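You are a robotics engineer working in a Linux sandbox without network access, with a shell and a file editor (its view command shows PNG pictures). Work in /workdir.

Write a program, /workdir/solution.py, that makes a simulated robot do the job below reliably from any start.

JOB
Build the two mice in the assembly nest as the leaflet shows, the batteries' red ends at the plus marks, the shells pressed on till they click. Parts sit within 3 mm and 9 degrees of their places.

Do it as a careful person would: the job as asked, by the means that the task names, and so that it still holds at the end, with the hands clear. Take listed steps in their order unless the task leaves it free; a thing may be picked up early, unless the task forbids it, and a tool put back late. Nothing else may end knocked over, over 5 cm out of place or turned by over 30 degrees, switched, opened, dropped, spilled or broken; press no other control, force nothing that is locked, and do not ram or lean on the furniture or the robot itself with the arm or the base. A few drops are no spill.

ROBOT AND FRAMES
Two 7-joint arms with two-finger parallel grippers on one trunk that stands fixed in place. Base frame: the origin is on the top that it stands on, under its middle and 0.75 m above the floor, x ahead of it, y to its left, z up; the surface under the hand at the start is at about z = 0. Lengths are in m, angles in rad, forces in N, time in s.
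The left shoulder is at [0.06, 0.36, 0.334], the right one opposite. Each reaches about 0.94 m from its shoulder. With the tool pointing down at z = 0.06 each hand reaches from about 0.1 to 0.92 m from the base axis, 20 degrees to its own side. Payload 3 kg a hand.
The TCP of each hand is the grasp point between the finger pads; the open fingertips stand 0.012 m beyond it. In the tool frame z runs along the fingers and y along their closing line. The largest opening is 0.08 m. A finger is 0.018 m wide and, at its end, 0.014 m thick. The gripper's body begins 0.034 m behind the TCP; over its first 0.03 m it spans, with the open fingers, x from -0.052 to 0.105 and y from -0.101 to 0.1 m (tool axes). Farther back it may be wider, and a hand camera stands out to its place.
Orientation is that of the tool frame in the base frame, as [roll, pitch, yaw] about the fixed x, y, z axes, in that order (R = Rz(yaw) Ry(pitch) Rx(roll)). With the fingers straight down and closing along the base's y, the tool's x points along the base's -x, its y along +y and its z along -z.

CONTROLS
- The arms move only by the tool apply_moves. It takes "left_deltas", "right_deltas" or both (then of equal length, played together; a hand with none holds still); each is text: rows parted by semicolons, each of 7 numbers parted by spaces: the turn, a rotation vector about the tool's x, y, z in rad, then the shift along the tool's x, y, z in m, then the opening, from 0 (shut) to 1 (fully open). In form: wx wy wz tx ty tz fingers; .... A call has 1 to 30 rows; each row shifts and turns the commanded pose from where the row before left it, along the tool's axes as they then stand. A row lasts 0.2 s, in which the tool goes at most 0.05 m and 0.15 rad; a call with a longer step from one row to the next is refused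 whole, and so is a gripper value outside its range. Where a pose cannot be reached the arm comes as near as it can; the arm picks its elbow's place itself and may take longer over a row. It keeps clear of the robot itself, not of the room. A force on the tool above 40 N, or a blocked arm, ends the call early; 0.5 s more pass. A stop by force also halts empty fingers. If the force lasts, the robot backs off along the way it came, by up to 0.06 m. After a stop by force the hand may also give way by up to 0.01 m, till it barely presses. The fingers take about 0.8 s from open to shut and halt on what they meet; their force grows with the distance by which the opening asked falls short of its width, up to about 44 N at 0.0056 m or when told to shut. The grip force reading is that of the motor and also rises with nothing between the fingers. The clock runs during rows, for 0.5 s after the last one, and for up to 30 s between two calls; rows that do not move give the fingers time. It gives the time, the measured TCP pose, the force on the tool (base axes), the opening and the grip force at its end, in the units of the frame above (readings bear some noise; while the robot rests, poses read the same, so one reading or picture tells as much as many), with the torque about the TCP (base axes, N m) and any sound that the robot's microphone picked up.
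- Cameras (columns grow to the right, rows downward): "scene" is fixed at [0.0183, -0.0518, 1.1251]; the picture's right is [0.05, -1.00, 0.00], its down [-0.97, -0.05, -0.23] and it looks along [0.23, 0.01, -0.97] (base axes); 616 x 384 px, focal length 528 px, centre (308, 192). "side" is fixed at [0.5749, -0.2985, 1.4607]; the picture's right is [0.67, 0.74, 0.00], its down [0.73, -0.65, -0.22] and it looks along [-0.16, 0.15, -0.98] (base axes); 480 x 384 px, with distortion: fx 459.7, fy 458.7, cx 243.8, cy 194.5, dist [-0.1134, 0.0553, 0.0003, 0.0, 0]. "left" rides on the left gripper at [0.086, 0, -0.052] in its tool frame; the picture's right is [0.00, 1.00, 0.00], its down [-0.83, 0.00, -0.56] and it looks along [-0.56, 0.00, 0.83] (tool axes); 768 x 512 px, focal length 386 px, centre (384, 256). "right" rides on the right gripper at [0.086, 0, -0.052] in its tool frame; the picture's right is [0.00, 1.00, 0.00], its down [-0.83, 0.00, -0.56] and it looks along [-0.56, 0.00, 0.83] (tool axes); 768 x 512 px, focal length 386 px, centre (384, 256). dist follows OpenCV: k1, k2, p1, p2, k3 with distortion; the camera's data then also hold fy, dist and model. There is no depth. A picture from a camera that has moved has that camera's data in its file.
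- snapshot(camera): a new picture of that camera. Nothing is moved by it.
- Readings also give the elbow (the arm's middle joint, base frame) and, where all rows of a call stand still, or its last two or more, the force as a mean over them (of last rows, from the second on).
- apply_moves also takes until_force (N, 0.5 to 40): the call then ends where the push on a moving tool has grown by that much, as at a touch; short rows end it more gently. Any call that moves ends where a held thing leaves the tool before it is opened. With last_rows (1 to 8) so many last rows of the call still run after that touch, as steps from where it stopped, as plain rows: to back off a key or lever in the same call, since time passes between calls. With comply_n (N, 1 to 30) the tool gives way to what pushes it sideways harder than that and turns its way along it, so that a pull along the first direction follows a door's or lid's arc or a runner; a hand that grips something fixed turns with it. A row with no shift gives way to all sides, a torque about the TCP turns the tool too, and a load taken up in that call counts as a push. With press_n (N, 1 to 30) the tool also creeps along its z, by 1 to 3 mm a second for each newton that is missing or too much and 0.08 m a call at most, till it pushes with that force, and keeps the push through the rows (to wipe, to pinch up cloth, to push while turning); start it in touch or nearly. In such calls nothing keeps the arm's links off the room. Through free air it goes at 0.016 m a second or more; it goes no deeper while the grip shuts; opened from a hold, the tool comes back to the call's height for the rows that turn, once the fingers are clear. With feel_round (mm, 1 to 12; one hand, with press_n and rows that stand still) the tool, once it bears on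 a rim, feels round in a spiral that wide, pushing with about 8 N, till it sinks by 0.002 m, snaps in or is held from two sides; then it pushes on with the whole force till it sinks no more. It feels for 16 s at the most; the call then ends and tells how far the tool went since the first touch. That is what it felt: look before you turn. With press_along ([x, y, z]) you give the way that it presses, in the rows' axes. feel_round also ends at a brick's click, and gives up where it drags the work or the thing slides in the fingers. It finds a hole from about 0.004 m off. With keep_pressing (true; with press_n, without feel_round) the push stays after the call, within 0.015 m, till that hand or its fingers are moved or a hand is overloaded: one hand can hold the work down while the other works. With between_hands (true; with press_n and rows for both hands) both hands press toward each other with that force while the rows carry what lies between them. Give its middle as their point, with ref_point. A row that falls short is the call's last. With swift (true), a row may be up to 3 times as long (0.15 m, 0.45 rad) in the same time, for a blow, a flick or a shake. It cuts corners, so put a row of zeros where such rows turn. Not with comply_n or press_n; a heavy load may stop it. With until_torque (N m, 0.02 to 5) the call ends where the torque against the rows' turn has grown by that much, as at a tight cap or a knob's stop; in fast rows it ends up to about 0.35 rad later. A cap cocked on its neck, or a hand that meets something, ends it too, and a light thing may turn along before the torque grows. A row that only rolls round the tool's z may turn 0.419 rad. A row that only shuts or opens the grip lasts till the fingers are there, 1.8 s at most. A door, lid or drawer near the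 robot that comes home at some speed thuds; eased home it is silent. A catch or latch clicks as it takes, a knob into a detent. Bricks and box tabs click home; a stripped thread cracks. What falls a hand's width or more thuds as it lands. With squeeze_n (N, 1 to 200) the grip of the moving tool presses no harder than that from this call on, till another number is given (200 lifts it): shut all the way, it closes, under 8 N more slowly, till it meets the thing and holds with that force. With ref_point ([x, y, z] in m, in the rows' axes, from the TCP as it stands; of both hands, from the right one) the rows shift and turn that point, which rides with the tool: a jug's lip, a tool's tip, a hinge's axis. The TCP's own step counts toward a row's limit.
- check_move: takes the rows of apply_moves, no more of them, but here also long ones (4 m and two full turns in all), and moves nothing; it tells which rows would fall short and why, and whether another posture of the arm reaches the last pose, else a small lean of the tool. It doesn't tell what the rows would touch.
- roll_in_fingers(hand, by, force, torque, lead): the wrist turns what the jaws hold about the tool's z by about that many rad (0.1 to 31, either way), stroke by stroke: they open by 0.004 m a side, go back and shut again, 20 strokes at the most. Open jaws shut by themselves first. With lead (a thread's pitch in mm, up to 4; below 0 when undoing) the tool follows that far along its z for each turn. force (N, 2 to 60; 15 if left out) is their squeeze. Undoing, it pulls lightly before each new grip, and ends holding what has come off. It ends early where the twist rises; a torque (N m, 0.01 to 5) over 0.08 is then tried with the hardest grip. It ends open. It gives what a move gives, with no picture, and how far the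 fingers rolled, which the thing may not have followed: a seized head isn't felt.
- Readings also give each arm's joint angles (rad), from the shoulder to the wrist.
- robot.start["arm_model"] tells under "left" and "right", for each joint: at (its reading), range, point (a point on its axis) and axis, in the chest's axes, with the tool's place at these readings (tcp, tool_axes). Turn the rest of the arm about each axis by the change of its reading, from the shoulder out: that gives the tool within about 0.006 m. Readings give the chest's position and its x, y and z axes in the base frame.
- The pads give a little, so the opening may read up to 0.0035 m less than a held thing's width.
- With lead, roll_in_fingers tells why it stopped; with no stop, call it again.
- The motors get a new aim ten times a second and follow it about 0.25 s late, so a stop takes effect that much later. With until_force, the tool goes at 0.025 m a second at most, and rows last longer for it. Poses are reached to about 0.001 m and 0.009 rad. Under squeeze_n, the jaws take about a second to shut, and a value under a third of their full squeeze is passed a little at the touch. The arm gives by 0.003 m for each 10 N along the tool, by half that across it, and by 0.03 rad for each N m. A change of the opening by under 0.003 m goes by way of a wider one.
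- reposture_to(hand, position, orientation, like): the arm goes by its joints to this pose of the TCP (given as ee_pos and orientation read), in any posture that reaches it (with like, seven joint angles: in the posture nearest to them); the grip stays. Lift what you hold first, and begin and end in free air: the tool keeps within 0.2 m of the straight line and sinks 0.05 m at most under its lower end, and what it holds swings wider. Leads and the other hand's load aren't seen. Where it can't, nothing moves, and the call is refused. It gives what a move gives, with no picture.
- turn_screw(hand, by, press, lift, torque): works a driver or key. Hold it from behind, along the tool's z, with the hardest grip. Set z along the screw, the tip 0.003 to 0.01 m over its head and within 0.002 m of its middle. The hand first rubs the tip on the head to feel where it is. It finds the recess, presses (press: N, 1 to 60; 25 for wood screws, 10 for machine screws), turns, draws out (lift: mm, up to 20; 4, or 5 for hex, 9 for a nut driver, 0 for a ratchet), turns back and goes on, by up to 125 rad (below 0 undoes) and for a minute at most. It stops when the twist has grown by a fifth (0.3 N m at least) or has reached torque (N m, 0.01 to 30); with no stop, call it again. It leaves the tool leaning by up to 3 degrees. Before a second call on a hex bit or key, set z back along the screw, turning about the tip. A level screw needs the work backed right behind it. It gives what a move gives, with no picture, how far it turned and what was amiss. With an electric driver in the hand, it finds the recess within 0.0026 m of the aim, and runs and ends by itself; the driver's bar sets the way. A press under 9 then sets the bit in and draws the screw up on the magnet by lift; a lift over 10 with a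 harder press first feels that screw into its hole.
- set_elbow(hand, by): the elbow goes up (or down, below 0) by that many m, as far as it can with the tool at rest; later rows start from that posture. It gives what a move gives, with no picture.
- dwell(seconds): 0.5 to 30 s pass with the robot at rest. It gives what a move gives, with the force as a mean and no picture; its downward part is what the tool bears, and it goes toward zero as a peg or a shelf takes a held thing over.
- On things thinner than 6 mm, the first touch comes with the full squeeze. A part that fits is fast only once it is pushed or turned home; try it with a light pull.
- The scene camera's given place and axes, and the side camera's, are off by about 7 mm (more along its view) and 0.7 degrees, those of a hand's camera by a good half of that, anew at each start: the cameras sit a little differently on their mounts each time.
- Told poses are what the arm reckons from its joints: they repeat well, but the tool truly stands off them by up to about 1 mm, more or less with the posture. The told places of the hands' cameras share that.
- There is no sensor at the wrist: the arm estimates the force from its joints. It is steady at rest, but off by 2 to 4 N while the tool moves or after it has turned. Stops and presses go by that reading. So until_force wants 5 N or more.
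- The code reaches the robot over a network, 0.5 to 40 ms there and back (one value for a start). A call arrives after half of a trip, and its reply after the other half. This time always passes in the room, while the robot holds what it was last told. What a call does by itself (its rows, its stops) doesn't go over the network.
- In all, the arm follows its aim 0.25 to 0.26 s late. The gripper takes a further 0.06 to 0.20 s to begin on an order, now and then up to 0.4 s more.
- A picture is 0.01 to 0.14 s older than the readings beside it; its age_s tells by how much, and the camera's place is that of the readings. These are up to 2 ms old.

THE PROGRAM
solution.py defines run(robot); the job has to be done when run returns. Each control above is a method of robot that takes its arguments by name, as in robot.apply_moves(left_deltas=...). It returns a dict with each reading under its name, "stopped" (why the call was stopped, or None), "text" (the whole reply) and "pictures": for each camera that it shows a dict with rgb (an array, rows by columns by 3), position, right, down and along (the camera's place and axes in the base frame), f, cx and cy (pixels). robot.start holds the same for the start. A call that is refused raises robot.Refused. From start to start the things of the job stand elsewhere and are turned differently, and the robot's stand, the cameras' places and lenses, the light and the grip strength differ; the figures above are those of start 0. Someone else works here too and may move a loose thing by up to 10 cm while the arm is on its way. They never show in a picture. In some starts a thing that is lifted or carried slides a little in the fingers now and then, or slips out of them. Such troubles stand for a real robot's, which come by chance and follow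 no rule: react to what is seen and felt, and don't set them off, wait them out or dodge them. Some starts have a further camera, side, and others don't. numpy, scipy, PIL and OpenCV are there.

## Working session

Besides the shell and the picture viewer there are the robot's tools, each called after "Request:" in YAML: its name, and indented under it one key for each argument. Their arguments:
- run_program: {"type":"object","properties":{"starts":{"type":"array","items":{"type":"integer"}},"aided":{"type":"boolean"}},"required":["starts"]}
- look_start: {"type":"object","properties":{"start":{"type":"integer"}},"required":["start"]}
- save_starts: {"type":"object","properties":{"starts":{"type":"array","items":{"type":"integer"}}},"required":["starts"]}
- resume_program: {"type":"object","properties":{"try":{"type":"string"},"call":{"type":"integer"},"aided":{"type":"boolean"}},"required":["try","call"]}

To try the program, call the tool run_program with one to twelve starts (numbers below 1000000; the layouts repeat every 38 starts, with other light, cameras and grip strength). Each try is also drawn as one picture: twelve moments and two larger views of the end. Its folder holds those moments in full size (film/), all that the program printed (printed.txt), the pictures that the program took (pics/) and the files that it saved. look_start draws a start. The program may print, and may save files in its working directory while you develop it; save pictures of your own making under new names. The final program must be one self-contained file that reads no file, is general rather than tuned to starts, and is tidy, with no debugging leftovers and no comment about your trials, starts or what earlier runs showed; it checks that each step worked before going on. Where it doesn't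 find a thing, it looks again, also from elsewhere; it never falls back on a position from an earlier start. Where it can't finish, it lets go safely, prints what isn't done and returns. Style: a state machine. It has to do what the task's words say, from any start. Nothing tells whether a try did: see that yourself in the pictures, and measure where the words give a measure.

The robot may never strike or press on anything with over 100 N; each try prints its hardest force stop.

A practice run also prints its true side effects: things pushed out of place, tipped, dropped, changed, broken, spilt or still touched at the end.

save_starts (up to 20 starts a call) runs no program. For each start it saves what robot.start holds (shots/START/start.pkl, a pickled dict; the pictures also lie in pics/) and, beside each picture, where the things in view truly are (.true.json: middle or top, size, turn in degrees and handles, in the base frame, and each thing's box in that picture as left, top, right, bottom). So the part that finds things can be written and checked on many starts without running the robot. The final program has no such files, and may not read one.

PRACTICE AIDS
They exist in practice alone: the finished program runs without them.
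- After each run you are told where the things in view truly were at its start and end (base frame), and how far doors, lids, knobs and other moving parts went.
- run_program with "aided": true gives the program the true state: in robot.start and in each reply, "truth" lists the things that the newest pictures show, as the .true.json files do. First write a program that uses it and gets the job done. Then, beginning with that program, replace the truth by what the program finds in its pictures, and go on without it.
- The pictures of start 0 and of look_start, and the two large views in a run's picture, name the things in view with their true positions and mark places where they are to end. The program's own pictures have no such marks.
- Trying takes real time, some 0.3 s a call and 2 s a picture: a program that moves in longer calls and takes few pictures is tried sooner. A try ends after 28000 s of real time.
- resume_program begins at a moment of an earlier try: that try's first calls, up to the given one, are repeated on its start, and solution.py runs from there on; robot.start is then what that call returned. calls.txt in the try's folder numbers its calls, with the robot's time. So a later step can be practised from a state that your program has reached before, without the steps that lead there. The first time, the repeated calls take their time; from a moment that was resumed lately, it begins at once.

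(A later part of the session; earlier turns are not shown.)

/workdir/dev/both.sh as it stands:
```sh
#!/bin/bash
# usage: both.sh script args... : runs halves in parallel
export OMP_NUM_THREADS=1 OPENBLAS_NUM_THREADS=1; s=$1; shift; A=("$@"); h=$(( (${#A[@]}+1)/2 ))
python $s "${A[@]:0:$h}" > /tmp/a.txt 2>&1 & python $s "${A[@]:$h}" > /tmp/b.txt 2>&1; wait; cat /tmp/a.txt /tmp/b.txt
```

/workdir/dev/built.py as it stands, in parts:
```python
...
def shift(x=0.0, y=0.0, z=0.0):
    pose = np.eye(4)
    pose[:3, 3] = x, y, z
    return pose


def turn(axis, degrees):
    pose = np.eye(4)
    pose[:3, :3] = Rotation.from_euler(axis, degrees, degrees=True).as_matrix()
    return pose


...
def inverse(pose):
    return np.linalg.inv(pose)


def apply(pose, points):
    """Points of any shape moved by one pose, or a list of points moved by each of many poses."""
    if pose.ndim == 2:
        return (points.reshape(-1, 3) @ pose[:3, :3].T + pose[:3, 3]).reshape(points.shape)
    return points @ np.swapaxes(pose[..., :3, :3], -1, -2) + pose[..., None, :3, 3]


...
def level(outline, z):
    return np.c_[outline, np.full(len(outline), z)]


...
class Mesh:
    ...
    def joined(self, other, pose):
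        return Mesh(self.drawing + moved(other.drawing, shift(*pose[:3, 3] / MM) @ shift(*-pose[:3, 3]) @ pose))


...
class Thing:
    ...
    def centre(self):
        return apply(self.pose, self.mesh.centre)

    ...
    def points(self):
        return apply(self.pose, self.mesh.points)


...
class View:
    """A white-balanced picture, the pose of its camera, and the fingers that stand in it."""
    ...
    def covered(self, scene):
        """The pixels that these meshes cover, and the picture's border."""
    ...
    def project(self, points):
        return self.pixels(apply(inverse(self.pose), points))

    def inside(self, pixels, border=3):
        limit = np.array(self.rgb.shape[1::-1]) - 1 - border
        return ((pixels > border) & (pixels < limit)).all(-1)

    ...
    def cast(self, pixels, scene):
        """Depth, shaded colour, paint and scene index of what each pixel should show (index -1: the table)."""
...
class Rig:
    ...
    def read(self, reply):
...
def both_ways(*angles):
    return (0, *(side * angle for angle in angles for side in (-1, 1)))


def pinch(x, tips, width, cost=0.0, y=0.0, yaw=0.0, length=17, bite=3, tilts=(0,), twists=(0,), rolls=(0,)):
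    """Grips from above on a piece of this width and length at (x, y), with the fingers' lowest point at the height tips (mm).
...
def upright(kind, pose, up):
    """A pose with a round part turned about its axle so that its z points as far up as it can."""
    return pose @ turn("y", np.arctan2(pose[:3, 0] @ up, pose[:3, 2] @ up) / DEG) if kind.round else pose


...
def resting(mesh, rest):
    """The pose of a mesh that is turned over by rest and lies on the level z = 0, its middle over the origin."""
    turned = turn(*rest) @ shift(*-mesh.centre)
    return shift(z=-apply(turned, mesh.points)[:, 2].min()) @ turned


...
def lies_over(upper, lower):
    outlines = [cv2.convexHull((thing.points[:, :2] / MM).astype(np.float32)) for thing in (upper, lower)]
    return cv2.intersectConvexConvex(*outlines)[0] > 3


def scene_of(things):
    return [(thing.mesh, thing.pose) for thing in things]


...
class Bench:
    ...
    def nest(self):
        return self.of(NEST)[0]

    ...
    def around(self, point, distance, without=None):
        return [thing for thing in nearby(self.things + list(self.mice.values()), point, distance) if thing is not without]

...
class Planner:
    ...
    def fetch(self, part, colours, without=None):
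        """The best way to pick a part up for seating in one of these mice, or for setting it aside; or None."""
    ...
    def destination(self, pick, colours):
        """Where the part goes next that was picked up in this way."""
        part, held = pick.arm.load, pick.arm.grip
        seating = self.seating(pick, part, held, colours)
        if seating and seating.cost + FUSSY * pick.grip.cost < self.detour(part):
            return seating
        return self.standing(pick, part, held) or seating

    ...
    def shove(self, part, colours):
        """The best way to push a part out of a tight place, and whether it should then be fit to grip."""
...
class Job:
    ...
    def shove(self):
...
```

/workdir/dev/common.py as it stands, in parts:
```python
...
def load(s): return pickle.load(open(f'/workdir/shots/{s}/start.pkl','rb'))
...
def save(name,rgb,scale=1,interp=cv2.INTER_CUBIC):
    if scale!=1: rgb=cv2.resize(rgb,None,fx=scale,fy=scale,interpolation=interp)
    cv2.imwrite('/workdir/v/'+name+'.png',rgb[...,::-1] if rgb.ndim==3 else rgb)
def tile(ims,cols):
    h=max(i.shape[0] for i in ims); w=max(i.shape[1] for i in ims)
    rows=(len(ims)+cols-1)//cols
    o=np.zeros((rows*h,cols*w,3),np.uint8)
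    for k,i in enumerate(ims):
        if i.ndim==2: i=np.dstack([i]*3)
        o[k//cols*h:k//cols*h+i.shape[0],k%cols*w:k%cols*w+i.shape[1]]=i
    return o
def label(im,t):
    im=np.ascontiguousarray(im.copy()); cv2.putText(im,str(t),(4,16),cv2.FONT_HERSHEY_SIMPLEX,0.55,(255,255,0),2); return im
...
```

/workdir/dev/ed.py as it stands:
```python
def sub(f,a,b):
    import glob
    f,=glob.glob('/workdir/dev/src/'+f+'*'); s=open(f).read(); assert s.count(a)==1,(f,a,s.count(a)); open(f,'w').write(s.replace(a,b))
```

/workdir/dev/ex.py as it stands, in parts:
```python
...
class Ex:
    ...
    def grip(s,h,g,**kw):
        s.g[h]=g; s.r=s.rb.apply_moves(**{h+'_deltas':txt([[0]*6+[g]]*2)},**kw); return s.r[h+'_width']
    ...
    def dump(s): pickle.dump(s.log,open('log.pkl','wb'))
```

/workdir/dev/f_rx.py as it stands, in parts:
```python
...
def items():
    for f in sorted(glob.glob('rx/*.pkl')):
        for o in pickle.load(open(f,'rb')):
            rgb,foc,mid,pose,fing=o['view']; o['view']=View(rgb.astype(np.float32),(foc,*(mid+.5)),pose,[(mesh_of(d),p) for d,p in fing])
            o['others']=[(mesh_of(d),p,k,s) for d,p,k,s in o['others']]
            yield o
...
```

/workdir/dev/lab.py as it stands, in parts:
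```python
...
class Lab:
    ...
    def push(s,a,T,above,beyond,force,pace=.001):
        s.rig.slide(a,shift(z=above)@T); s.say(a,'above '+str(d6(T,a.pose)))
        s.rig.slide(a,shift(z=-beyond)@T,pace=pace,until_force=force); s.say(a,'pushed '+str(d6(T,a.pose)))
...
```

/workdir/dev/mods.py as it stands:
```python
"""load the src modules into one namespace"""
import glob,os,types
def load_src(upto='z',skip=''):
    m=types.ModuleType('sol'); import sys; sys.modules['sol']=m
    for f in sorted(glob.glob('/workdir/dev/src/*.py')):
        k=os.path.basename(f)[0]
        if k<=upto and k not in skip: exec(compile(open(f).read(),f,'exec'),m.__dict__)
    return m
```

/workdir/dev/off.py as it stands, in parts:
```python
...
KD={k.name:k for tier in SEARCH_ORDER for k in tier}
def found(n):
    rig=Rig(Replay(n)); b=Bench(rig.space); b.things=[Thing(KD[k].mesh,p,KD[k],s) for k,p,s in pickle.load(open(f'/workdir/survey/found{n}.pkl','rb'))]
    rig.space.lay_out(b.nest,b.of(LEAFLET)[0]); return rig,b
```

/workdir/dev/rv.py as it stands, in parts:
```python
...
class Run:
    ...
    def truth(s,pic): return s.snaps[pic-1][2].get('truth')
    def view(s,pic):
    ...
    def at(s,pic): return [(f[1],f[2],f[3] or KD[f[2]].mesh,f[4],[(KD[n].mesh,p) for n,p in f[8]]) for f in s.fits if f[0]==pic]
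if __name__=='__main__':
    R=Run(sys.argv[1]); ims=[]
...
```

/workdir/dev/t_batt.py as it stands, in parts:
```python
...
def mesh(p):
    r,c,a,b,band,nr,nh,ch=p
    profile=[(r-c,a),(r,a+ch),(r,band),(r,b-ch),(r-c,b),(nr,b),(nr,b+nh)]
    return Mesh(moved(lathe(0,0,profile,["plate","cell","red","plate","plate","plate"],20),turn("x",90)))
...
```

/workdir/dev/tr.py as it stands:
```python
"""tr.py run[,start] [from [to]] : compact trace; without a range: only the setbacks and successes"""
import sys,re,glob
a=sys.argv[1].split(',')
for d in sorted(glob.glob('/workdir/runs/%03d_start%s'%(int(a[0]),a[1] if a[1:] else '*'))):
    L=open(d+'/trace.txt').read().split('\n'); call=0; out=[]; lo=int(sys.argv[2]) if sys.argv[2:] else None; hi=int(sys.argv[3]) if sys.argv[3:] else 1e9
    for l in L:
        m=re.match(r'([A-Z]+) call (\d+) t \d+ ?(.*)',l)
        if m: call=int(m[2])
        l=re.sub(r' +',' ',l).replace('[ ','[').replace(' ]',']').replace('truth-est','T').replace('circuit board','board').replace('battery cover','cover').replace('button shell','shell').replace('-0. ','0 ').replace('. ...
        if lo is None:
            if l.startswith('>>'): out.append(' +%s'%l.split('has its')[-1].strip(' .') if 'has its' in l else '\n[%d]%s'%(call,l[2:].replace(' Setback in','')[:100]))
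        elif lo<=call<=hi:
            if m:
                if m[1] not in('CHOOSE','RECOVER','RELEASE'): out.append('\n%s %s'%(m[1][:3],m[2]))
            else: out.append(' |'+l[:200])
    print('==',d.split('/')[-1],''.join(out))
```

```bash
cd /workdir/dev; python tr.py 32,389 100 185 | cut -c1-330; cat t_crop.py
```

```text
== 032_start389 
INS 105 | grip [-0.2 0 0.3] [0.1 -0.2 0.1] moved 0.5 score 0.65 w 14.0 pic 24 T [-0.7 -0.9 1] tilt 0/0 | put blue cost 0.5 [393.5 -14.8 53.9] [1.3 0.3 -0.4 2.5 -0.1 0.3 1]
ALI 106 | LET FALL board [374.7 -40.1 94.6] 0.0 |>> Setback in ALIGN: TEST drop of the board
SEA 109 | found receiver 1.21 pic 25
SEA 113 | found holder 1.13; board 0.66; blue cover 1.55; wheel 1.11; battery 1.38; receiver 1.70; receiver 1.23 pic 26
EXA 115 | found board 1.45 pic 27
PLA 118 | pick left grip 18 cost 1.2 total 8.0 gap 12 [275 453.7 8.5] ['white', 'blue'] [1.4 0.5 -1.5 2.8 0.3 1 -0.7] T [1 0.3 0.5] tilt 0/0
GRA 118 | refit board [-0.1 0.1 0 0.1 0.2 0.1] 0.80 pic 28 T [1.1 0.3 0.5] tilt 0/0
INS 125 | grip [0.3 0 0.3] [-0.1 -0.3 0] moved 0.5 score 0.76 w 14.0 pic 29 T [1.4 -0.1 -0.3] tilt 1/0 | put None cost 1.1 [380.1 230.4 23.2] [2 0.5 -1.2 2.7 0 0.7 -0.9]
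ALI 126 | grip [-2.2 0 2.7] [-0.1 -3.4 -0.2] moved 4.8 score 0.80 w 14.0 pic 30 T [0.4 -0.9 1.2] tilt 4/4 |>> Setback in ALIGN: the board has shifted in the fingers
INS 130 | grip [0.3 0 -0.2] [0.1 0.1 -0.1] moved 0.4 score 0.76 w 14.0 pic 31 T [0.4 -1.1 0.8] tilt 4/3 | put None cost 0.8 [380.1 229.4 25.7] [2 0.6 -1.2 2.6 0 0.8 -0.9]
ALI 131 | grip [0 0 -0] [0 0 0.1] moved 0.1 score 0.80 w 14.0 pic 32 T [0.6 -0.6 0.5] tilt 1/0
LOW 134 | lowered [0 0 0.4 0 0 0.1] F [-0.6 -0.1 -0.3] []
EXA 139 | found board 1.47 pic 33
PLA 142 | pick right grip 21 cost 0.0 total 0.2 gap 12 [379.9 240.9 8.5] ['white', 'blue'] [1.1 0.7 0 1.7 0 0.7 -0.5] T [0.1 -0.9 0.5] tilt 0/0
GRA 142 | refit board [0.6 1.1 0 0.2 0 -0.2] 0.74 pic 34 T [-1 -0.3 0.6] tilt 0/0
INS 153 | grip [-0.6 0 -0.2] [0.7 -0.4 0.5] moved 0.9 score 0.58 w 14.0 pic 35 T [0 -0.8 0.5] tilt 0/1 | put white cost 0.3 [392.4 94.8 52.5] [1 0.4 0 2.2 0 0.6 -2.2]
ALI 154 | grip [-0.2 0 0.2] [-0.1 0.2 0.1] moved 0.3 score 0.67 w 14.0 pic 36 T [0.1 -0.4 0] tilt 1/0 | refit white base [0 0.1 -0.1 0.1 0.1 0.1] 0.64 pic 36 T [-0.1 -0.6 -0.1] tilt 0/0
LOW 157 | lowered [0 -0.2 0.1 0.2 0 0.1] F [-0.3 -0.9 0.5] []
CHE 161 | refit white base [0 0.2 0.2 0.1 0 0] 0.80 pic 37 T [-0.1 0.2 -0.3] tilt 0/0 | refit board [0.2 0 -0.3 0.2 -0.2 0.3] 0.68 pic 37 T [0.5 0.2 0.2] tilt 0/0 |>> The white mouse has its board.
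EXA 164 | found board 0.67; battery 1.55; receiver 1.35 pic 38 |>> Setback in EXAMINE: what seemed to be a board doesn't look like one from close by
SEA 168 | found holder 1.11; board 0.62; battery 1.55; receiver 1.33 pic 39
EXA 170 | found holder 1.05; wheel 1.12; battery 1.54; receiver 1.35 pic 40 |>> Setback in EXAMINE: the board isn't where it was
SEA 172 | found holder 1.08; wheel 1.14; battery 1.61; receiver 1.41 pic 41
SEA 174 | found holder 1.23; blue cover 1.41; blue shell 1.31; wheel 1.11; battery 1.60; battery 1.33; receiver 1.55; receiver 1.25 pic 42
SEA 176 | found holder 1.23; blue cover 1.41; blue shell 1.32; wheel 1.10; battery 1.57; battery 1.34; receiver 1.59; receiver 1.29 pic 43
SEA 178 | found board 0.79; blue shell 1.21; battery 1.52; receiver 0.96 pic 44
EXA 180 | found holder 1.18; board 0.75; wheel 1.19; receiver 1.45 pic 45 |>> Setback in EXAMINE: what seemed to be a board doesn't look like one from close by
"""crops round true things: RUN,START:pic:word[:half] ..."""
from rv import *
ims=[]
for a in sys.argv[1:]:
    r,pic,word,*h=a.split(':'); R=Run(r); pic=int(pic); v=R.view(pic); h=int(h[0]) if h else 60
    T=[t for t in R.truth(pic) if word in t['name'] and 'centre' in t]; mid=v.on_level(v.middle[None],0)[0]
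    t=min(T,key=lambda t:np.linalg.norm(t['centre']-mid)+1*(t['tilt']<3)); print(a,t['centre'],t['tilt'])
    c,rw=np.clip(v.project(np.array([t['centre']]))[0].astype(int),0,[767,511])
    im=cv2.copyMakeBorder((255*np.clip(v.rgb/2.3,0,1)**.7).astype(np.uint8),h,h,h,h,0)[rw:rw+2*h,c:c+2*h]
    ims.append(label(cv2.resize(im,(300,300),interpolation=cv2.INTER_CUBIC),a))
save('rv',tile(ims,min(4,len(ims))))
```

```bash
cd /workdir/dev; cat > t_crop.py <<'E'
"""crops round a point: RUN,START:x,y,z(mm):pic,pic..[:half]; pics '-' lists the close pictures that show the point"""
from rv import *
ims=[]
for a in sys.argv[1:]:
    r,p,pics,*h=a.split(':'); R=Run(r); p=np.array([list(map(float,p.split(',')))])*MM; h=int(h[0]) if h else 60
    if pics.startswith('-'):
        out=[]
        for pic in range(int(pics[1:] or 1),len(R.snaps)+1):
            v=R.view(pic); d=np.linalg.norm(v.pose[:3,3]-p); px=v.project(p)
            if d<.36 and v.inside(px,20).all() and not v.covered(v.fingers)[int(px[0,1]),int(px[0,0])]: out.append('%d(%.0f)'%(pic,d*100))
        print(r,' '.join(out)); continue
    for pic in map(int,pics.split(',')):
        v=R.view(pic); c,rw=np.clip(v.project(p)[0].astype(int),0,[767,511])
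        im=cv2.copyMakeBorder((255*np.clip(v.rgb/2.3,0,1)**.7).astype(np.uint8),h,h,h,h,0)[rw:rw+2*h,c:c+2*h]
        ims.append(label(cv2.resize(im,(300,300),interpolation=cv2.INTER_CUBIC),'%s:%d'%(r,pic)))
if ims: save('rv',tile(ims,min(4,len(ims))))
E
python t_crop.py 32,389:346,-180,11:-25 32,390:365,-38,38:-44 32,391:373,33,18:-60 32,392:299,-72,18:-50; for s in 390 391 392 393; do grep "LET FALL" ../runs/032_start$s/trace.txt | tr '\n' ' '; echo; done; python tr.py 32,392 | cut -c1-120
```

```text
32,389 26(32) 38(19) 39(20) 40(18) 41(19) 42(29) 43(29) 44(34) 45(19) 46(20) 47(29) 52(18) 53(19) 54(29) 68(19) 69(18) 70(19) 71(29) 73(29) 74(22)
32,390 47(16) 48(26) 49(31) 50(17) 51(18) 52(27) 90(31) 95(17) 96(18) 97(17) 98(18) 99(17) 100(22) 101(19) 102(21) 106(19)
32,391 62(22) 63(18) 64(15) 65(17) 66(18) 67(28) 68(32) 70(18) 71(19) 72(29) 94(33) 100(35) 103(20) 106(34)
32,392 50(17) 51(19) 71(18) 72(28) 73(33) 74(35) 85(27) 86(28) 120(17) 121(18) 122(28) 123(23) 124(23) 125(32)
   LET FALL base [ 492.3 -284.2   94.1] 0.0    LET FALL board [401.3   2.3  96.2] 0.0    LET FALL wheel [365.1 -37.2  97.6] 0.0 
   LET FALL base [ 384.3 -161.5   84.7] 0.0    LET FALL board [444.5  79.   93.9] 0.0004    LET FALL wheel [352.9  71.1  98. ] 0.0    LET FALL wheel [374.2  33.1  97.9] 0.0 
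   LET FALL base [384.2 143.9  84.8] 0.0    LET FALL board [ 321.  -130.5   94.1] 0.0    LET FALL wheel [298.2 -72.3  97.8] 0.0 
   LET FALL base [388.5 -66.7  85.9] 0.0 
== 032_start392  +blue base
[98] ALIGN: TEST drop of the white base +white base
[156] EXAMINE: what seemed to be a board doesn't look like one from close by
[166] EXAMINE: what seemed to be a board doesn't look like one from close by
[216] ALIGN: TEST drop of the board +board
[247] EXAMINE: the board isn't where it was
[253] EXAMINE: what seemed to be a board doesn't look like one from close by
[265] GRASP: the board doesn't show where it lay +board
[324] ALIGN: TEST drop of the wheel
[346] EXAMINE: the wheel seems to lie elsewhere +wheel
[402] EXAMINE: the wheel seems to lie elsewhere
[407] EXAMINE: what seemed to be a wheel doesn't look like one from close by
[411] EXAMINE: the wheel seems to lie elsewhere
[413] EXAMINE: the wheel seems to lie elsewhere
[435] EXAMINE: the wheel isn't where it was
[442] EXAMINE: the wheel seems to lie elsewhere
[445] EXAMINE: what seemed to be a wheel doesn't look like one from close by
[485] EXAMINE: the wheel isn't where it was
[495] EXAMINE: the wheel isn't where it was
[501] EXAMINE: what seemed to be a wheel doesn't look like one from close by
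[510] EXAMINE: the wheel isn't where it was
[520] EXAMINE: what seemed to be a wheel doesn't look like one from close by
[524] EXAMINE: the wheel isn't where it was
[559] EXAMINE: the wheel isn't where it was
[566] EXAMINE: the wheel isn't where it was
[570] Not built in: the blue mouse's wheel, the white mouse's battery, the blue mouse's battery, the whit
```

```bash
cd /workdir/dev; python t_crop.py 32,389:346,-180,11:38,40,45,68:70 32,390:365,-38,38:47,50,51,96 32,391:373,33,18:62,63,64,70 32,392:299,-72,18:51,71,120,121
```

```text
(no output)
```

View /workdir/v/rv.png

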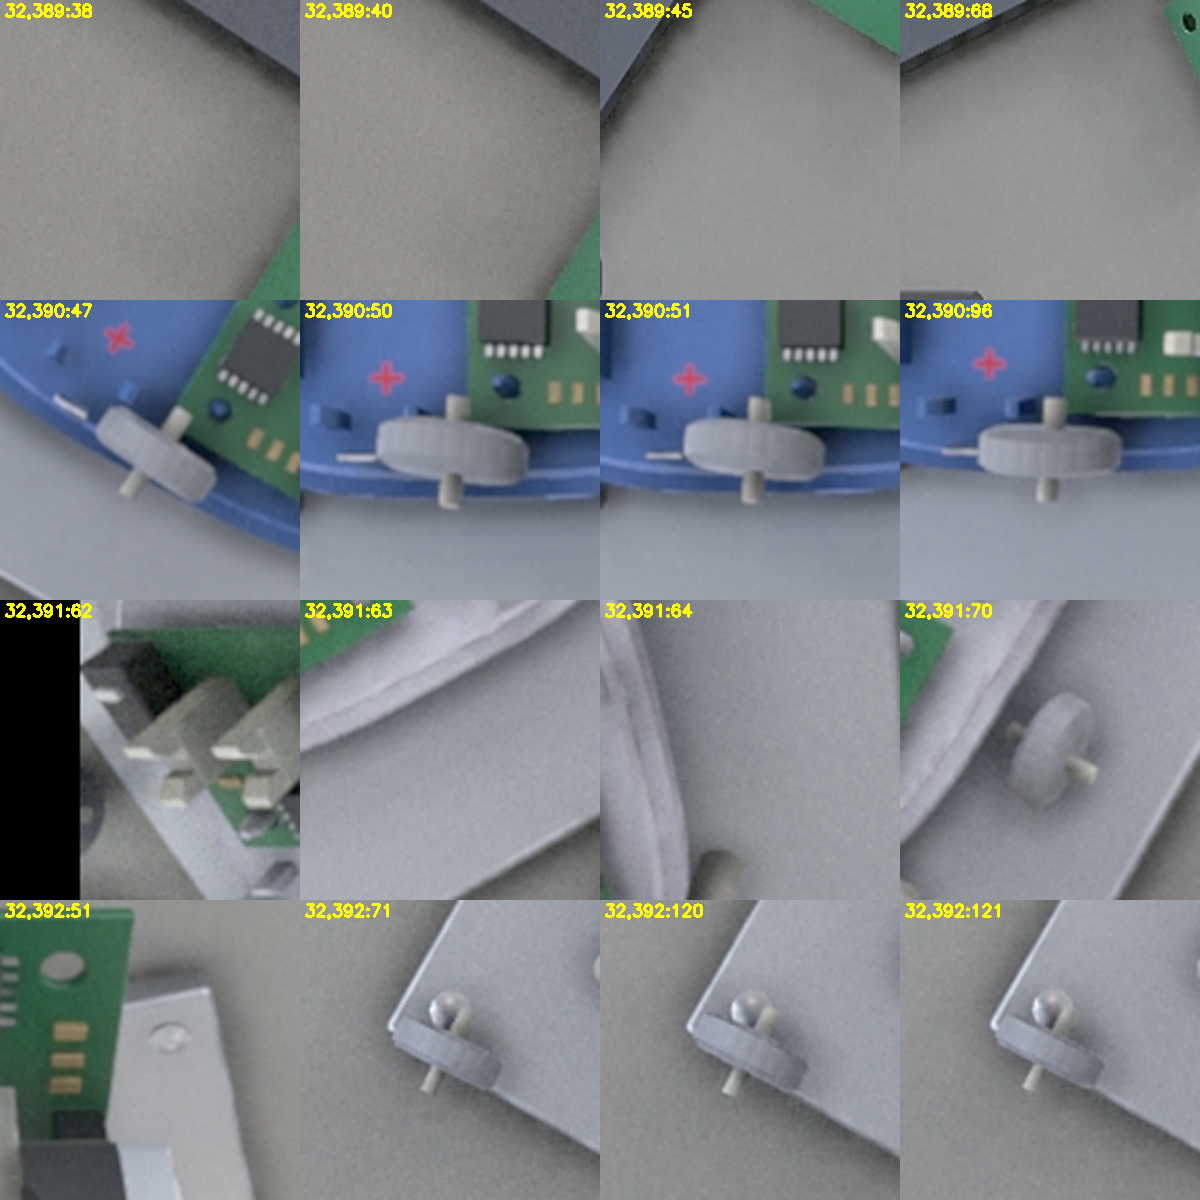

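```bash
cd /workdir/dev; python rv.py 32,389 38:raw 45:raw 38:board 45:board; python - <<'E'
from rv import *
R=Run('32,389')
for pic in (26,38,45,68): print([(u['centre'],u['tilt'],u['yaw']) for u in R.truth(pic) if 'board' in u['name']])
for f in R.fits:
    if f[0] in(38,45) and 'board' in f[2]: print(f[0],(apply(f[4],BOARD.mesh.centre)*1e3).round(),f[4][2,:3])
E
cat t_up.py; cat t_wheel.py
```

```text
[([0.276, 0.454, 0.009], 0, -105.0), ([0.349, -0.127, 0.011], 135, 97.0)]
[([0.385, 0.095, 0.039], 0, -89.0), ([0.349, -0.127, 0.011], 135, 97.0)]
[([0.385, 0.095, 0.039], 0, -89.0), ([0.349, -0.127, 0.011], 135, 97.0)]
[([0.385, 0.095, 0.039], 0, -89.0), ([0.349, -0.127, 0.011], 135, 97.0)]
38 [ 352. -125.    9.] [ 0. -0. -1.]
45 [ 347. -130.    8.] [ 0.38 -0.31 -0.87]
"""candidates for an upset kind in recorded pictures: RUN,START:pic:kindword"""
from bat import *
ims=[]
for a in sys.argv[1:]:
    r,pic,word=a.split(':'); R=Run(r); pic=int(pic); v=R.view(pic); rig,b=bench_at(R,int(r.split(',')[1]),pic); k=next(k for n,k in KD.items() if word.replace('_',' ') in n)
    mid=v.on_level(v.middle[None],0)[0]; u=min((u for u in R.truth(pic) if u['name']==TN[k.name]),key=lambda u:np.linalg.norm(u['centre']-mid))
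    H=[Thing(k.mesh,f[4],k) for f in R.fits if f[0]==pic and f[2]==k.name and f[3] is None and np.linalg.norm(apply(f[4],k.mesh.centre)[:2]-u['centre'][:2])<.04][:1]
    b.things=[t for t in b.things if t.kind is not k]; b.upset.add(k); t0=time.time(); keep=S.favour; S.favour=lambda t,l,m:t
    F=b._candidates(k,[v],np.clip(b.area(k),mid[:2]-.14,mid[:2]+.14),H); S.favour=keep
    F=sorted((t for t in F if np.linalg.norm(t.centre[:2]-u['centre'][:2])<.025),key=lambda t:-t.score); by={}
    for t in F: by.setdefault(k.rest_at(t.pose),t)
    print(a,'%.0fs tilt'%(time.time()-t0),u['tilt'],'|',' '.join('%s%d: %.2f err%.0f lean%.0f;'%(*q,t.score,np.linalg.norm(t.centre-u['centre'])*1e3,lean(t.pose)/DEG) for q,t in by.items()),flush=True)
    if F: ims.append(label(draw(v,[(k.mesh,F[0].pose,[])],300),a))
pickle.dump(ims,open('/tmp/tum_%s.pkl'%sys.argv[1],'wb'))
from t_wheel0 import *
def bench_for(R,n,pic):
    rig,b=found(n%38); T=R.truth(pic)
    for k in [*BASES.values(),BOARD]:
        for t in b.of(k): b.things.remove(t); b.built.append(t)
    for c,k in BASES.items(): b.mice[c]=Thing(k.mesh.joined(BOARD.mesh,BOARD.seat),b.nest.pose@k.seat,k)
    return b
for r in sys.argv[1:]:
  C=cases([r],'wheel','scroll wheel'); 
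  for _,pic,R,t in C[:3]+C[3::6]:
    v=R.view(pic); c=np.array(t['centre']); d=np.linalg.norm(v.pose[:3,3]-c)
    if v.covered(v.fingers)[tuple(v.project(c[None])[0].astype(int)[::-1])] or d>.33: continue
    b=bench_for(R,int(r.split(',')[1]),pic); b.upset.add(WHEEL); t0=time.time()
    W=b.of(WHEEL); b.things=[x for x in b.things if x not in W]; p=v.on_level(v.middle[None],0)[0][:2]
    F=b._candidates(WHEEL,[v],np.clip(b.area(WHEEL),p-.25,p+.25),[])
    good=[f for f in F if np.linalg.norm(f.centre-c)<.004]; bad=[f for f in F if np.linalg.norm(f.centre-c)>.012 and not coincides(f,W) and abs(f.centre[2]-.045)>.001]
    bad.sort(key=lambda f:-f.score)
    print(r,pic,'d%.0f %.0fs'%(d*1e3,time.time()-t0),'true %.2f'%max([f.score for f in good],default=0),'#%s'%[i for i,f in enumerate(F) if f in good],'false',['%.2f'%f.score for f in bad[:3]],((bad[0].centre-b.nest.pose[:3,3])*1e3).round() if bad else '')
```

View /workdir/v/rv.png

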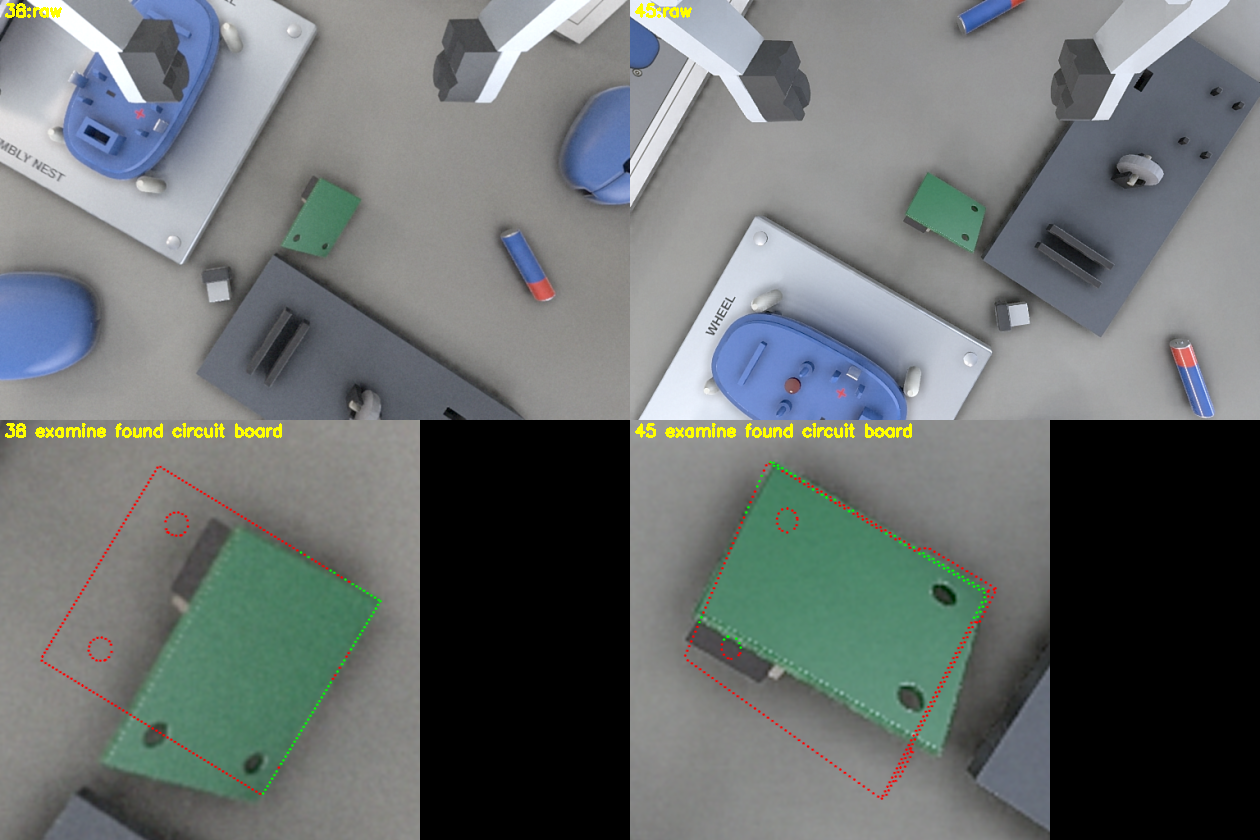

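```bash
cd /workdir/dev; cat > t_slips.py <<'E'
from rv import *
import re
for d in sorted(glob.glob('../runs/02[5-9]*')+glob.glob('../runs/03[0-9]*')):
    if not os.path.exists(d+'/trace.txt'): continue
    L=open(d+'/trace.txt').read().split('\n'); R=None; st=part=grip=''; n=0; picks=0
    for i,l in enumerate(L):
        m=re.match(r'([A-Z]+) call (\d+) t \d+ ?(.*)',l)
        if m: st,part=m[1],m[3] or part
        m=re.match(r'   pick (\w+) grip (\d+) cost (\S+)',l)
        if m: grip=m[2]+' c'+m[3]
        m=re.match(r'   call (\d+) (\w+).*left the tool',l)
        if m:
            R=R or Run(d); k=int(m[1]); name,kw,r=R.calls[k-1]; a='left' if 'left hand' in l else 'right'; p=np.array(r[a+'_ee_pos'])
            pic=next((j+1 for j,s in enumerate(R.snaps) if s[0]>k),None); u=None
            if pic:
                c=[u for q in range(pic,min(pic+2,len(R.snaps))+1) for u in R.truth(q) or [] if u['name']==TN[part]]
                u=min(c,key=lambda u:np.linalg.norm(u['centre'][:2]-p[:2]),default=None)
            print(d[8:].replace('_start',','),st,part,grip,name[:5],(p*1e3).round(),'->',u and ((np.array(u['centre'])*1e3).round(),u['tilt']))
E
python t_slips.py
```

```text
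025,1 ALIGN circuit board 42 c1.6 repos [499. 232. 230.] -> (array([370., 218.,  14.]), 13)
025,2 GRASP blue battery cover 0 c0.0 apply [ 445. -472.   86.] -> (array([ 451., -456.,   15.]), 0)
025,3 ALIGN battery 1 c0.0 repos [ 306. -322.  266.] -> (array([ 373., -243.,    5.]), 114)
026,28 ALIGN blue base 0 c0.0 repos [ 466. -771.  238.] -> (array([ 663., -959., -742.]), 0)
026,32 ALIGN blue button shell 24 c0.0 repos [ 251. -193.  183.] -> (array([ 225., -173.,   15.]), 0)
026,33 ALIGN blue base 8 c0.0 repos [364.  86.  86.] -> (array([353., 128.,  28.]), 14)
027,28 ALIGN white base 62 c2.0 repos [ 382. -113.  105.] -> (array([ 269., -177.,   14.]), 9)
027,28 GRASP blue button shell 0 c0.0 apply [ 539. -589.   86.] -> (array([ 521., -587.,   15.]), 0)
028,24 GRASP white button shell 30 c0.0 apply [184.  76.  86.] -> (array([207.,  92.,  11.]), 156)
028,380 ALIGN battery 17 c1.1 apply [200. -59.  47.] -> (array([200., -59.,   5.]), 3)
028,386 ALIGN white button shell 0 c0.0 repos [ 458. -194.   97.] -> (array([ 521., -279.,   15.]), 0)
029,49 ALIGN receiver 10 c0.0 repos [331.  -8.  94.] -> (array([290., -33.,  17.]), 0)
029,53 ALIGN battery 67 c1.1 repos [199. -10.  87.] -> (array([350.,  44.,  33.]), 7)
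030,54 GRASP white base 0 c0.0 apply [406. 226.  85.] -> (array([406., 226.,   8.]), 0)
030,54 ALIGN battery 1 c0.0 repos [345. -24.  92.] -> (array([ 311., -117.,   15.]), 48)
030,57 ALIGN blue base 0 c0.0 apply [359. -16.  54.] -> (array([364., -15.,  28.]), 0)
030,60 ALIGN circuit board 0 c0.0 apply [ 395. -214.   55.] -> (array([ 406., -201.,    9.]), 0)
030,60 ALIGN blue battery cover 30 c0.0 repos [287.  14.  85.] -> (array([117., -88.,  15.]), 0)
030,63 ALIGN blue base 1 c0.6 repos [382. -79.  93.] -> (array([350., -72.,  19.]), 13)
032,127 ALIGN blue base 42 c2.0 repos [ 429. -110.   97.] -> (array([ 397., -207.,    8.]), 0)
032,127 ALIGN white button shell 30 c0.0 repos [464. 173.  95.] -> (array([483., 264.,  15.]), 0)
032,393 ALIGN battery 0 c0.0 repos [ 284. -138.   88.] -> (array([ 296., -136.,   13.]), 53)
032,393 ALIGN blue base 52 c2.0 repos [444.   6.  99.] -> (array([ 390., -211.,    8.]), 0)
```

```bash
cd /workdir/dev; python tr.py 32,393 148 162 | cut -c1-300; python - <<'E'
from rv import *
R=Run('32,393'); n=len(R.snaps); print(n,[(u['centre'],u['tilt'],u['yaw']) for u in R.truth(n) if 'base' in u['name']])
for f in R.fits[-4:]: print(f[0],f[1],f[2],(apply(f[4],KD[f[2]].mesh.centre)*1e3).round(1),f[4][2,:3])
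E
P=$(python -c "
from rv import *
print(len(Run('32,393').snaps))"); python rv.py 32,393 $P:raw $P:blue
```

```text
== 032_start393 
INS 149 | grip [0 0.1 -0.2] [0.2 -0.1 -0] moved 0.3 score 0.37 w 55.9 pic 31 T [-0.4 0.4 0.1] tilt 0/0 | put blue cost 0.4 [360.3 -115 32.3] [1 0.4 0 2.2 0 0.5 -2.1]
ALI 150 | LET FALL base [388.5 -66.7 85.9] 0.0 |>> Setback in ALIGN: TEST drop of the blue base
SEA 153 | found blue base 1.25 pic 32
EXA 157 | refit white base [0.8 -0.4 -0.1 0 0.1 -0.3] 0.80 pic 33 T [-0.6 0.8 0.5] tilt 0/0 | found blue base 1.25 pic 33
PLA 159 |>> Setback in PLAN: there is no way to grip the blue base
EXA 159 | refit white base [0.1 0 0 0 0 -0] 0.80 pic 34 T [-0.6 0.8 0.5] tilt 0/0 | found blue base 1.27 pic 34
PLA 161 |>> Setback in PLAN: there is no way to grip the blue base
EXA 161 | refit white base [0 0.1 0 0 0 -0] 0.80 pic 35 T [-0.6 0.7 0.5] tilt 0/0 | found blue base 1.28 pic 35
46 [([0.365, -0.004, 0.028], 0, -90.0), ([0.373, -0.065, 0.016], 0, -76.0)]
45 examine refit white base [365.6  -4.7  27.5] [-0.  0.  1.]
45 examine found blue base [372.8 -65.2  15.6] [ 0. -0.  1.]
46 examine refit white base [365.6  -4.7  27.5] [-0.  0.  1.]
46 examine found blue base [372.8 -65.2  15.6] [ 0. -0.  1.]
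```

View /workdir/v/rv.png

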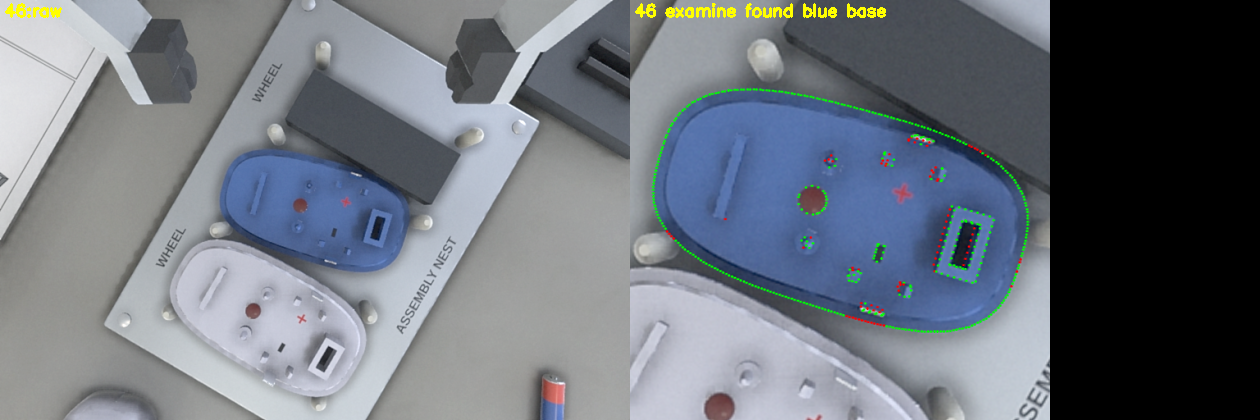

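```bash
cd /workdir/dev; sed -n 95,193p src/a_geometry.py; sed -n 102,145p src/b_models.py
```

```text
def loft(rings, paint, capped=True):
    """A skin over rings of equal length, which run anticlockwise about the way the skin grows.

    A list of paints names one for each band; the caps take the outer two.
    """
    rings = np.array(rings, float)
    count, size = rings.shape[:2]
    paints = [paint] * (count - 1) if isinstance(paint, str) else paint
    faces, colours = [], []
    for band in range(count - 1):
        for i in range(size):
            a, b = band * size + i, band * size + (i + 1) % size
            faces += [(a, b, b + size), (a, b + size, a + size)]
            colours += [paints[band]] * 2
    if capped:
        last = (count - 1) * size
        for i in range(1, size - 1):
            faces += [(0, i + 1, i), (last, last + i, last + i + 1)]
            colours += [paints[0], paints[-1]]
    return [(rings.reshape(-1, 3), np.array(faces), colours)]


def level(outline, z):
    return np.c_[outline, np.full(len(outline), z)]


def oblong(x, y, length, width):
    return np.array([(-1, -1), (1, -1), (1, 1), (-1, 1)]) * (length / 2, width / 2) + (x, y)


def circle(x, y, radius, sides=16):
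    angles = np.arange(sides) * 2 * np.pi / sides
    return np.c_[x + radius * np.cos(angles), y + radius * np.sin(angles)]


def prism(outline, bottom, top, paint):
    return loft([level(outline, bottom), level(outline, top)], paint)


def box(x, y, length, width, bottom, top, paint):
    return prism(oblong(x, y, length, width), bottom, top, paint)


def lathe(x, y, profile, paint, sides=16):
    """A body of revolution about an upright axis, from (radius, height) pairs."""
    return loft([level(circle(x, y, radius, sides), z) for radius, z in profile], paint)


def moved(solids, pose):
    return [(apply(pose, points), faces, paints) for points, faces, paints in solids]


class Mesh:
    """Painted triangles (in m) and the edges between them."""

    def __init__(self, solids):
        self.drawing = solids
        starts = np.cumsum([0] + [len(points) for points, _, _ in solids])
        self.points = np.vstack([points for points, _, _ in solids]) * MM
        self.faces = np.vstack([faces + start for (_, faces, _), start in zip(solids, starts)])
        self.paint = np.array([PAINT_NAMES.index(name) for _, _, paints in solids for name in paints])
        a, b, c = self.points[self.faces.T]
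        self.normals = unit(np.cross(b - a, c - a) * 1e6)
        sides = np.sort(self.faces[:, [0, 1, 1, 2, 2, 0]].reshape(-1, 2), axis=1)
        self.edges, first, which = np.unique(sides, axis=0, return_index=True, return_inverse=True)
        second = first.copy()
        second[which.ravel()] = np.arange(len(sides))
        self.flanks = one, other = np.array([first, second]) // 3
        bend = (self.normals[one] * self.normals[other]).sum(1)
        self.crease = (one == other) | (self.paint[one] != self.paint[other]) | (bend < 0.8)
        self.low, self.high = self.points.min(0), self.points.max(0)
        self.centre = (self.low + self.high) / 2
        self.radius = np.linalg.norm(self.high - self.low) / 2
        self.solids = np.split(self.points, starts[1:-1])

    def hulls(self):
        """The planes that bound each solid."""
        return [np.unique(ConvexHull(points).equations.round(6), axis=0) for points in self.solids]

    def joined(self, other, pose):
        return Mesh(self.drawing + moved(other.drawing, shift(*pose[:3, 3] / MM) @ shift(*-pose[:3, 3]) @ pose))


@dataclass(eq=False)
class Thing:
    mesh: Mesh
    pose: np.ndarray
    kind: object = None
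    score: float = 0.0      # how well the pictures last showed it

    @property
    def centre(self):
        return apply(self.pose, self.mesh.centre)

    @property
    def points(self):
        return apply(self.pose, self.mesh.points)
            solids += lathe(x, y + out * (25 if x > 0 else 26.5), [(3.9, 8), (3.9, 24.6), (1.8, 27.8)], "cream", 10)
    return Mesh(solids)


def holder_mesh():
    return Mesh(box(0, 0, 80, 170, 0, 11.8, "slate") + fork(0, 5.3, 11.8, 24.1, "hole") + fork(0, -5.3, 11.8, 24.1, "hole"))


def leaflet_mesh():
    """A card that leans away from the robot, on a prop."""
    top = level(oblong(38, 0, 1, 420), 265)
    return Mesh(loft([level(oblong(-96, 0, 1, 420), 0), top], "paper")
                + loft([level(oblong(1, 0, 191, 420), 0), top + (1.5, 0, 0)], "table"))


def plinth_mesh():
    def outline(side, rear):
        return np.vstack([np.roll(circle(0, 0, 72), 2, axis=0)[:5], [(5, side), (-rear, 0.7 * side), (-rear, -0.7 * side), (5, -side)]])
    return Mesh(prism(outline(98, 155), 0, 18, "white") + prism(outline(74, 135), 0, 100, "white")
                + lathe(0, 0, [(70, 100), (60, 150), (60, 330)], "white", 12))


def berth_mesh():
    """The space round a plinth that the robot won't let a hand into."""
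    outline = np.vstack([np.roll(circle(0, 0, 100, 32), 8, axis=0)[:17], [(-165, 90), (-165, -90)]])
    return Mesh(loft([level(outline * 0.88, 0), level(outline, 30), level(outline, 330)], "white"))


def post_mesh():
    return Mesh(lathe(0, 0, [(56, 0), (56, 75)], "black", 12) + box(-25, 0, 200, 62, 70, 108, "black")
                + lathe(0, 0, [(26, 100), (26, 400)], "black", 8) + lathe(0, 0, [(26, 400), (26, 1200)], "black", 8))


PAD_EDGE = np.array([(-8.65, -5.35), (-8.55, 8.5), (-7.75, 10.6), (-5, 12), (5, 12), (7.75, 10.6), (8.55, 8.5), (8.65, -5.35)])


@functools.lru_cache(maxsize=64)
def fingers_mesh(opening):
    """Both fingers in the tool's frame, for an opening in mm."""
    finger = loft([np.c_[PAD_EDGE[:, 0], np.full(8, y), PAD_EDGE[:, 1]] for y in (-0.1, 9.45, 14.35)], ["rubber", "finger"])
    finger += loft([level(oblong(0, y, wide, 7.7), z)
                    for y, wide, z in ((21.05, 21.1, -45), (21.05, 21.1, -22.35), (12, 17.2, -5.35))], "finger")
    finger = moved(finger, shift(y=opening / 2))
    return Mesh(finger + moved(finger, turn("z", 180)))
```

```bash
cd /workdir/dev; cat > x_sim.py <<'E'
"""x_sim.py word count [seed0]: parts dropped near the nest (quasi-static), then a dry run of the planner"""
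from off import *
def cloud(mesh,step=.0016):
    P=[mesh.points]; R=np.random.default_rng(0); a,b,c=mesh.points[mesh.faces.T]; A=np.linalg.norm(np.cross(b-a,c-a),axis=1)/2
    k=R.choice(len(A),int(A.sum()/step**2),p=A/A.sum()); u,v=R.random((2,len(k),1)); f=(u+v>1); u,v=np.where(f,1-u,u),np.where(f,1-v,v)
    return np.vstack([mesh.points,a[k]+u*(b[k]-a[k])+v*(c[k]-a[k])]),((a+b+c)/3*A[:,None]).sum(0)/A.sum()
def heights(things,c,h=.21):
    g=np.stack(np.meshgrid(np.arange(-h,h,MM)+c[0],np.arange(-h,h,MM)+c[1],indexing='ij'),-1); v=View(None,(1e4,.5,.5),shift(*c[:2],10)@turn('x',180),[])
    px=v.project(level(g.reshape(-1,2),0)); d=np.concatenate([v.cast(q,scene_of(things))[0] for q in np.array_split(px,40)])
    return np.maximum(10-d,0).reshape(g.shape[:2]),g[0,0]
def fall(mesh,pose,H,o,R):
    P,com=cloud(mesh); P=P-com; rot=pose[:3,:3]; xy=apply(pose,com)[:2]
    def z(rot,xy):
        Q=P@rot.T; i=np.clip(((Q[:,:2]+xy-o)/MM).round().astype(int),0,len(H)-1); return (H[i[:,0],i[:,1]]-Q[:,2]).max()
    z0=z(rot,xy)
    for it in range(2500):
        s=10**R.uniform(-1.2,0); w=R.normal(size=3)*s*.08*(1,1,.4); d=R.normal(size=2)*s*MM; r=Rotation.from_rotvec(w).as_matrix()@rot; z1=z(r,xy+d)
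        if z1<z0-.2*np.linalg.norm(d)-.001*abs(w[2]): rot,xy,z0=r,xy+d,z1
    p=shift(*xy,z0); p[:3,:3]=rot; return p@shift(*-com)
def staged(n,word,colour):
    rig,b=found(n); part=None
    for a in rig.arms: a.joints=a.rest
    for step in STEPS:
        for c,k in step.items():
            p=b.of(k)[0]
            if word in k.name and c==colour: return rig,b,p
            b.things.remove(p); b.built.append(p)
            if c in b.mice: m=b.mice[c]; m.mesh=m.mesh.joined(p.mesh,k.seat)
            else: p.pose=b.nest.pose@k.seat; b.mice[c]=replace(p)
def case(word,seed):
    f='/workdir/cases/fall_%s_%d.pkl'%(word,seed); R=np.random.default_rng(seed); n=(2,8,16,19,23,36)[seed%6]; colour='white' if seed%4==0 else 'blue'
    rig,b,part=staged(n,word,colour); b.things=[t for t in b.things if t is part or not t.kind.grips or not lies_over(t,b.nest)]
    if os.path.exists(f): part.pose=pickle.load(open(f,'rb'))
    else:
        H,o=heights(b.around(b.nest.centre,.3,part),b.nest.centre); spot=b.nest.centre[:2]+R.uniform(-1,1,2)*(.09,.125)
        pose=shift(*spot)@turn('z',R.uniform(0,360) if R.random()<.5 else R.normal()*25)@turn('x',R.normal()*8)@turn('y',R.normal()*(50 if part.mesh.radius<.03 else 15))@shift(*-part.mesh.centre)
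        part.pose=upright(part.kind,fall(part.mesh,pose,H,o,R),UP); pickle.dump(part.pose,open(f,'wb'))
    return rig,b,part,colour
def dry(word,seed):
    rig,b,part,colour=case(word,seed); P=Planner(rig.space,b); kind=part.kind; t0=time.time()
    out=['%s %d at %s up %s:'%(word,seed,((part.centre-b.nest.pose[:3,3])*1e3).round().astype(int),part.pose[2,:3].round(1))]
    for _ in range(6):
        pick=P.fetch(part,[colour])
        if not pick:
            o,good=P.shove(part,[colour])
            if o: out.append('SHOVE%s'%('' if good else '?')); part.pose=o.push@part.pose; continue
            out.append('STUCK'); break
        a=pick.arm; a.load=part; a.grip=pick.grip.held; d=P.destination(pick,[colour]); a.load=None
        out.append('g%.1f'%pick.grip.cost)
        if d.colour: out.append('SEATED'); break
        part.pose=d.target; P.spoilt[kind]+=3
        if d.host: continue
        slant,rest=max([*zip(kind.rests,kind.rests),*kind.topples,*zip(kind.falls,kind.falls)],key=lambda sr:max(turn(*sr[0])[2,:3]@(part.pose@t)[2,:3] for t in kind.twins))
        twin=max(kind.twins,key=lambda t:turn(*slant)[2,:3]@(part.pose@t)[2,:3])
        part.pose=part.pose@twin@inverse(resting(part.mesh,slant))@resting(part.mesh,rest)
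    return ' '.join(out)+' %.0fs'%(time.time()-t0)
if __name__=='__main__':
  for a in sys.argv[1:]:
    word,*r=a.split(','); seeds=range(int(r[0]),int(r[1])) if len(r)==2 and int(r[1])>int(r[0])+4 else map(int,r); ok=0;n=0
    for s in seeds:
        o=dry(word,s); n+=1
        if 'SEATED' in o and 'SHOVE' not in o: ok+=1
        else: print(o,flush=True)
    print('==',word,ok,'of',n,'plain',flush=True)
E
cat > e1.py <<'E'
from ed import sub
sub('g_','''    return grips + pinch(-35, 9.5, 18.4, 2, tilts=TILTS) + pinch(-35, 9.5, 10.9, 2, yaw=90, tilts=TILTS)
''','''    grips += pinch(-35, 9.5, 18.4, 2, tilts=TILTS) + pinch(-35, 9.5, 10.9, 2, yaw=90, tilts=TILTS)      # by the socket
    for side in (-1, 1):
        grips += pinch(-35, 9.5, 10.9, 2.5, y=4.5 * side, yaw=90) + pinch(6 + 4.5 * side, 11, 26.2, 2.5)
    return grips + pinch(-41, 9.5, 18.4, 2.5) + pinch(-35, 12.2, 18.4, 3) + pinch(-35, 12.2, 10.9, 3, yaw=90)
''')
E
python e1.py; time ./both.sh x_sim.py base,0,30 battery,0,30
```

```text
== base 30 of 30 plain
battery 4 at [89  1  5] up [-0. -0.  1.]: STUCK 17s
battery 10 at [ 88 -74   5] up [-0.  0.  1.]: STUCK 8s
== battery 28 of 30 plain
real	2m12.849s
user	2m55.467s
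sys	0m6.910s
```

```bash
cd /workdir/dev; cat > e1.py <<'E'
from ed import sub
sub('g_','''        grips += pinch(side * 6, -3.6, 43.7, 2.5, length=4, tilts=leaning, twists=both_ways(15))
''','''        grips += pinch(side * 5, -3.4, 43.7, 2.5) + pinch(side * 6, -3.6, 43.7, 2.5, length=4, tilts=leaning, twists=both_ways(15))
''')
E
python e1.py; time ./both.sh x_sim.py battery,4,10 board,0,30 shell,0,30 wheel,0,30 receiver,0,30 cover,0,30
```

```text
Still running in the background as job /tmp/bash_jobs.1000/3220ce1aabbf (pid 13312).
```

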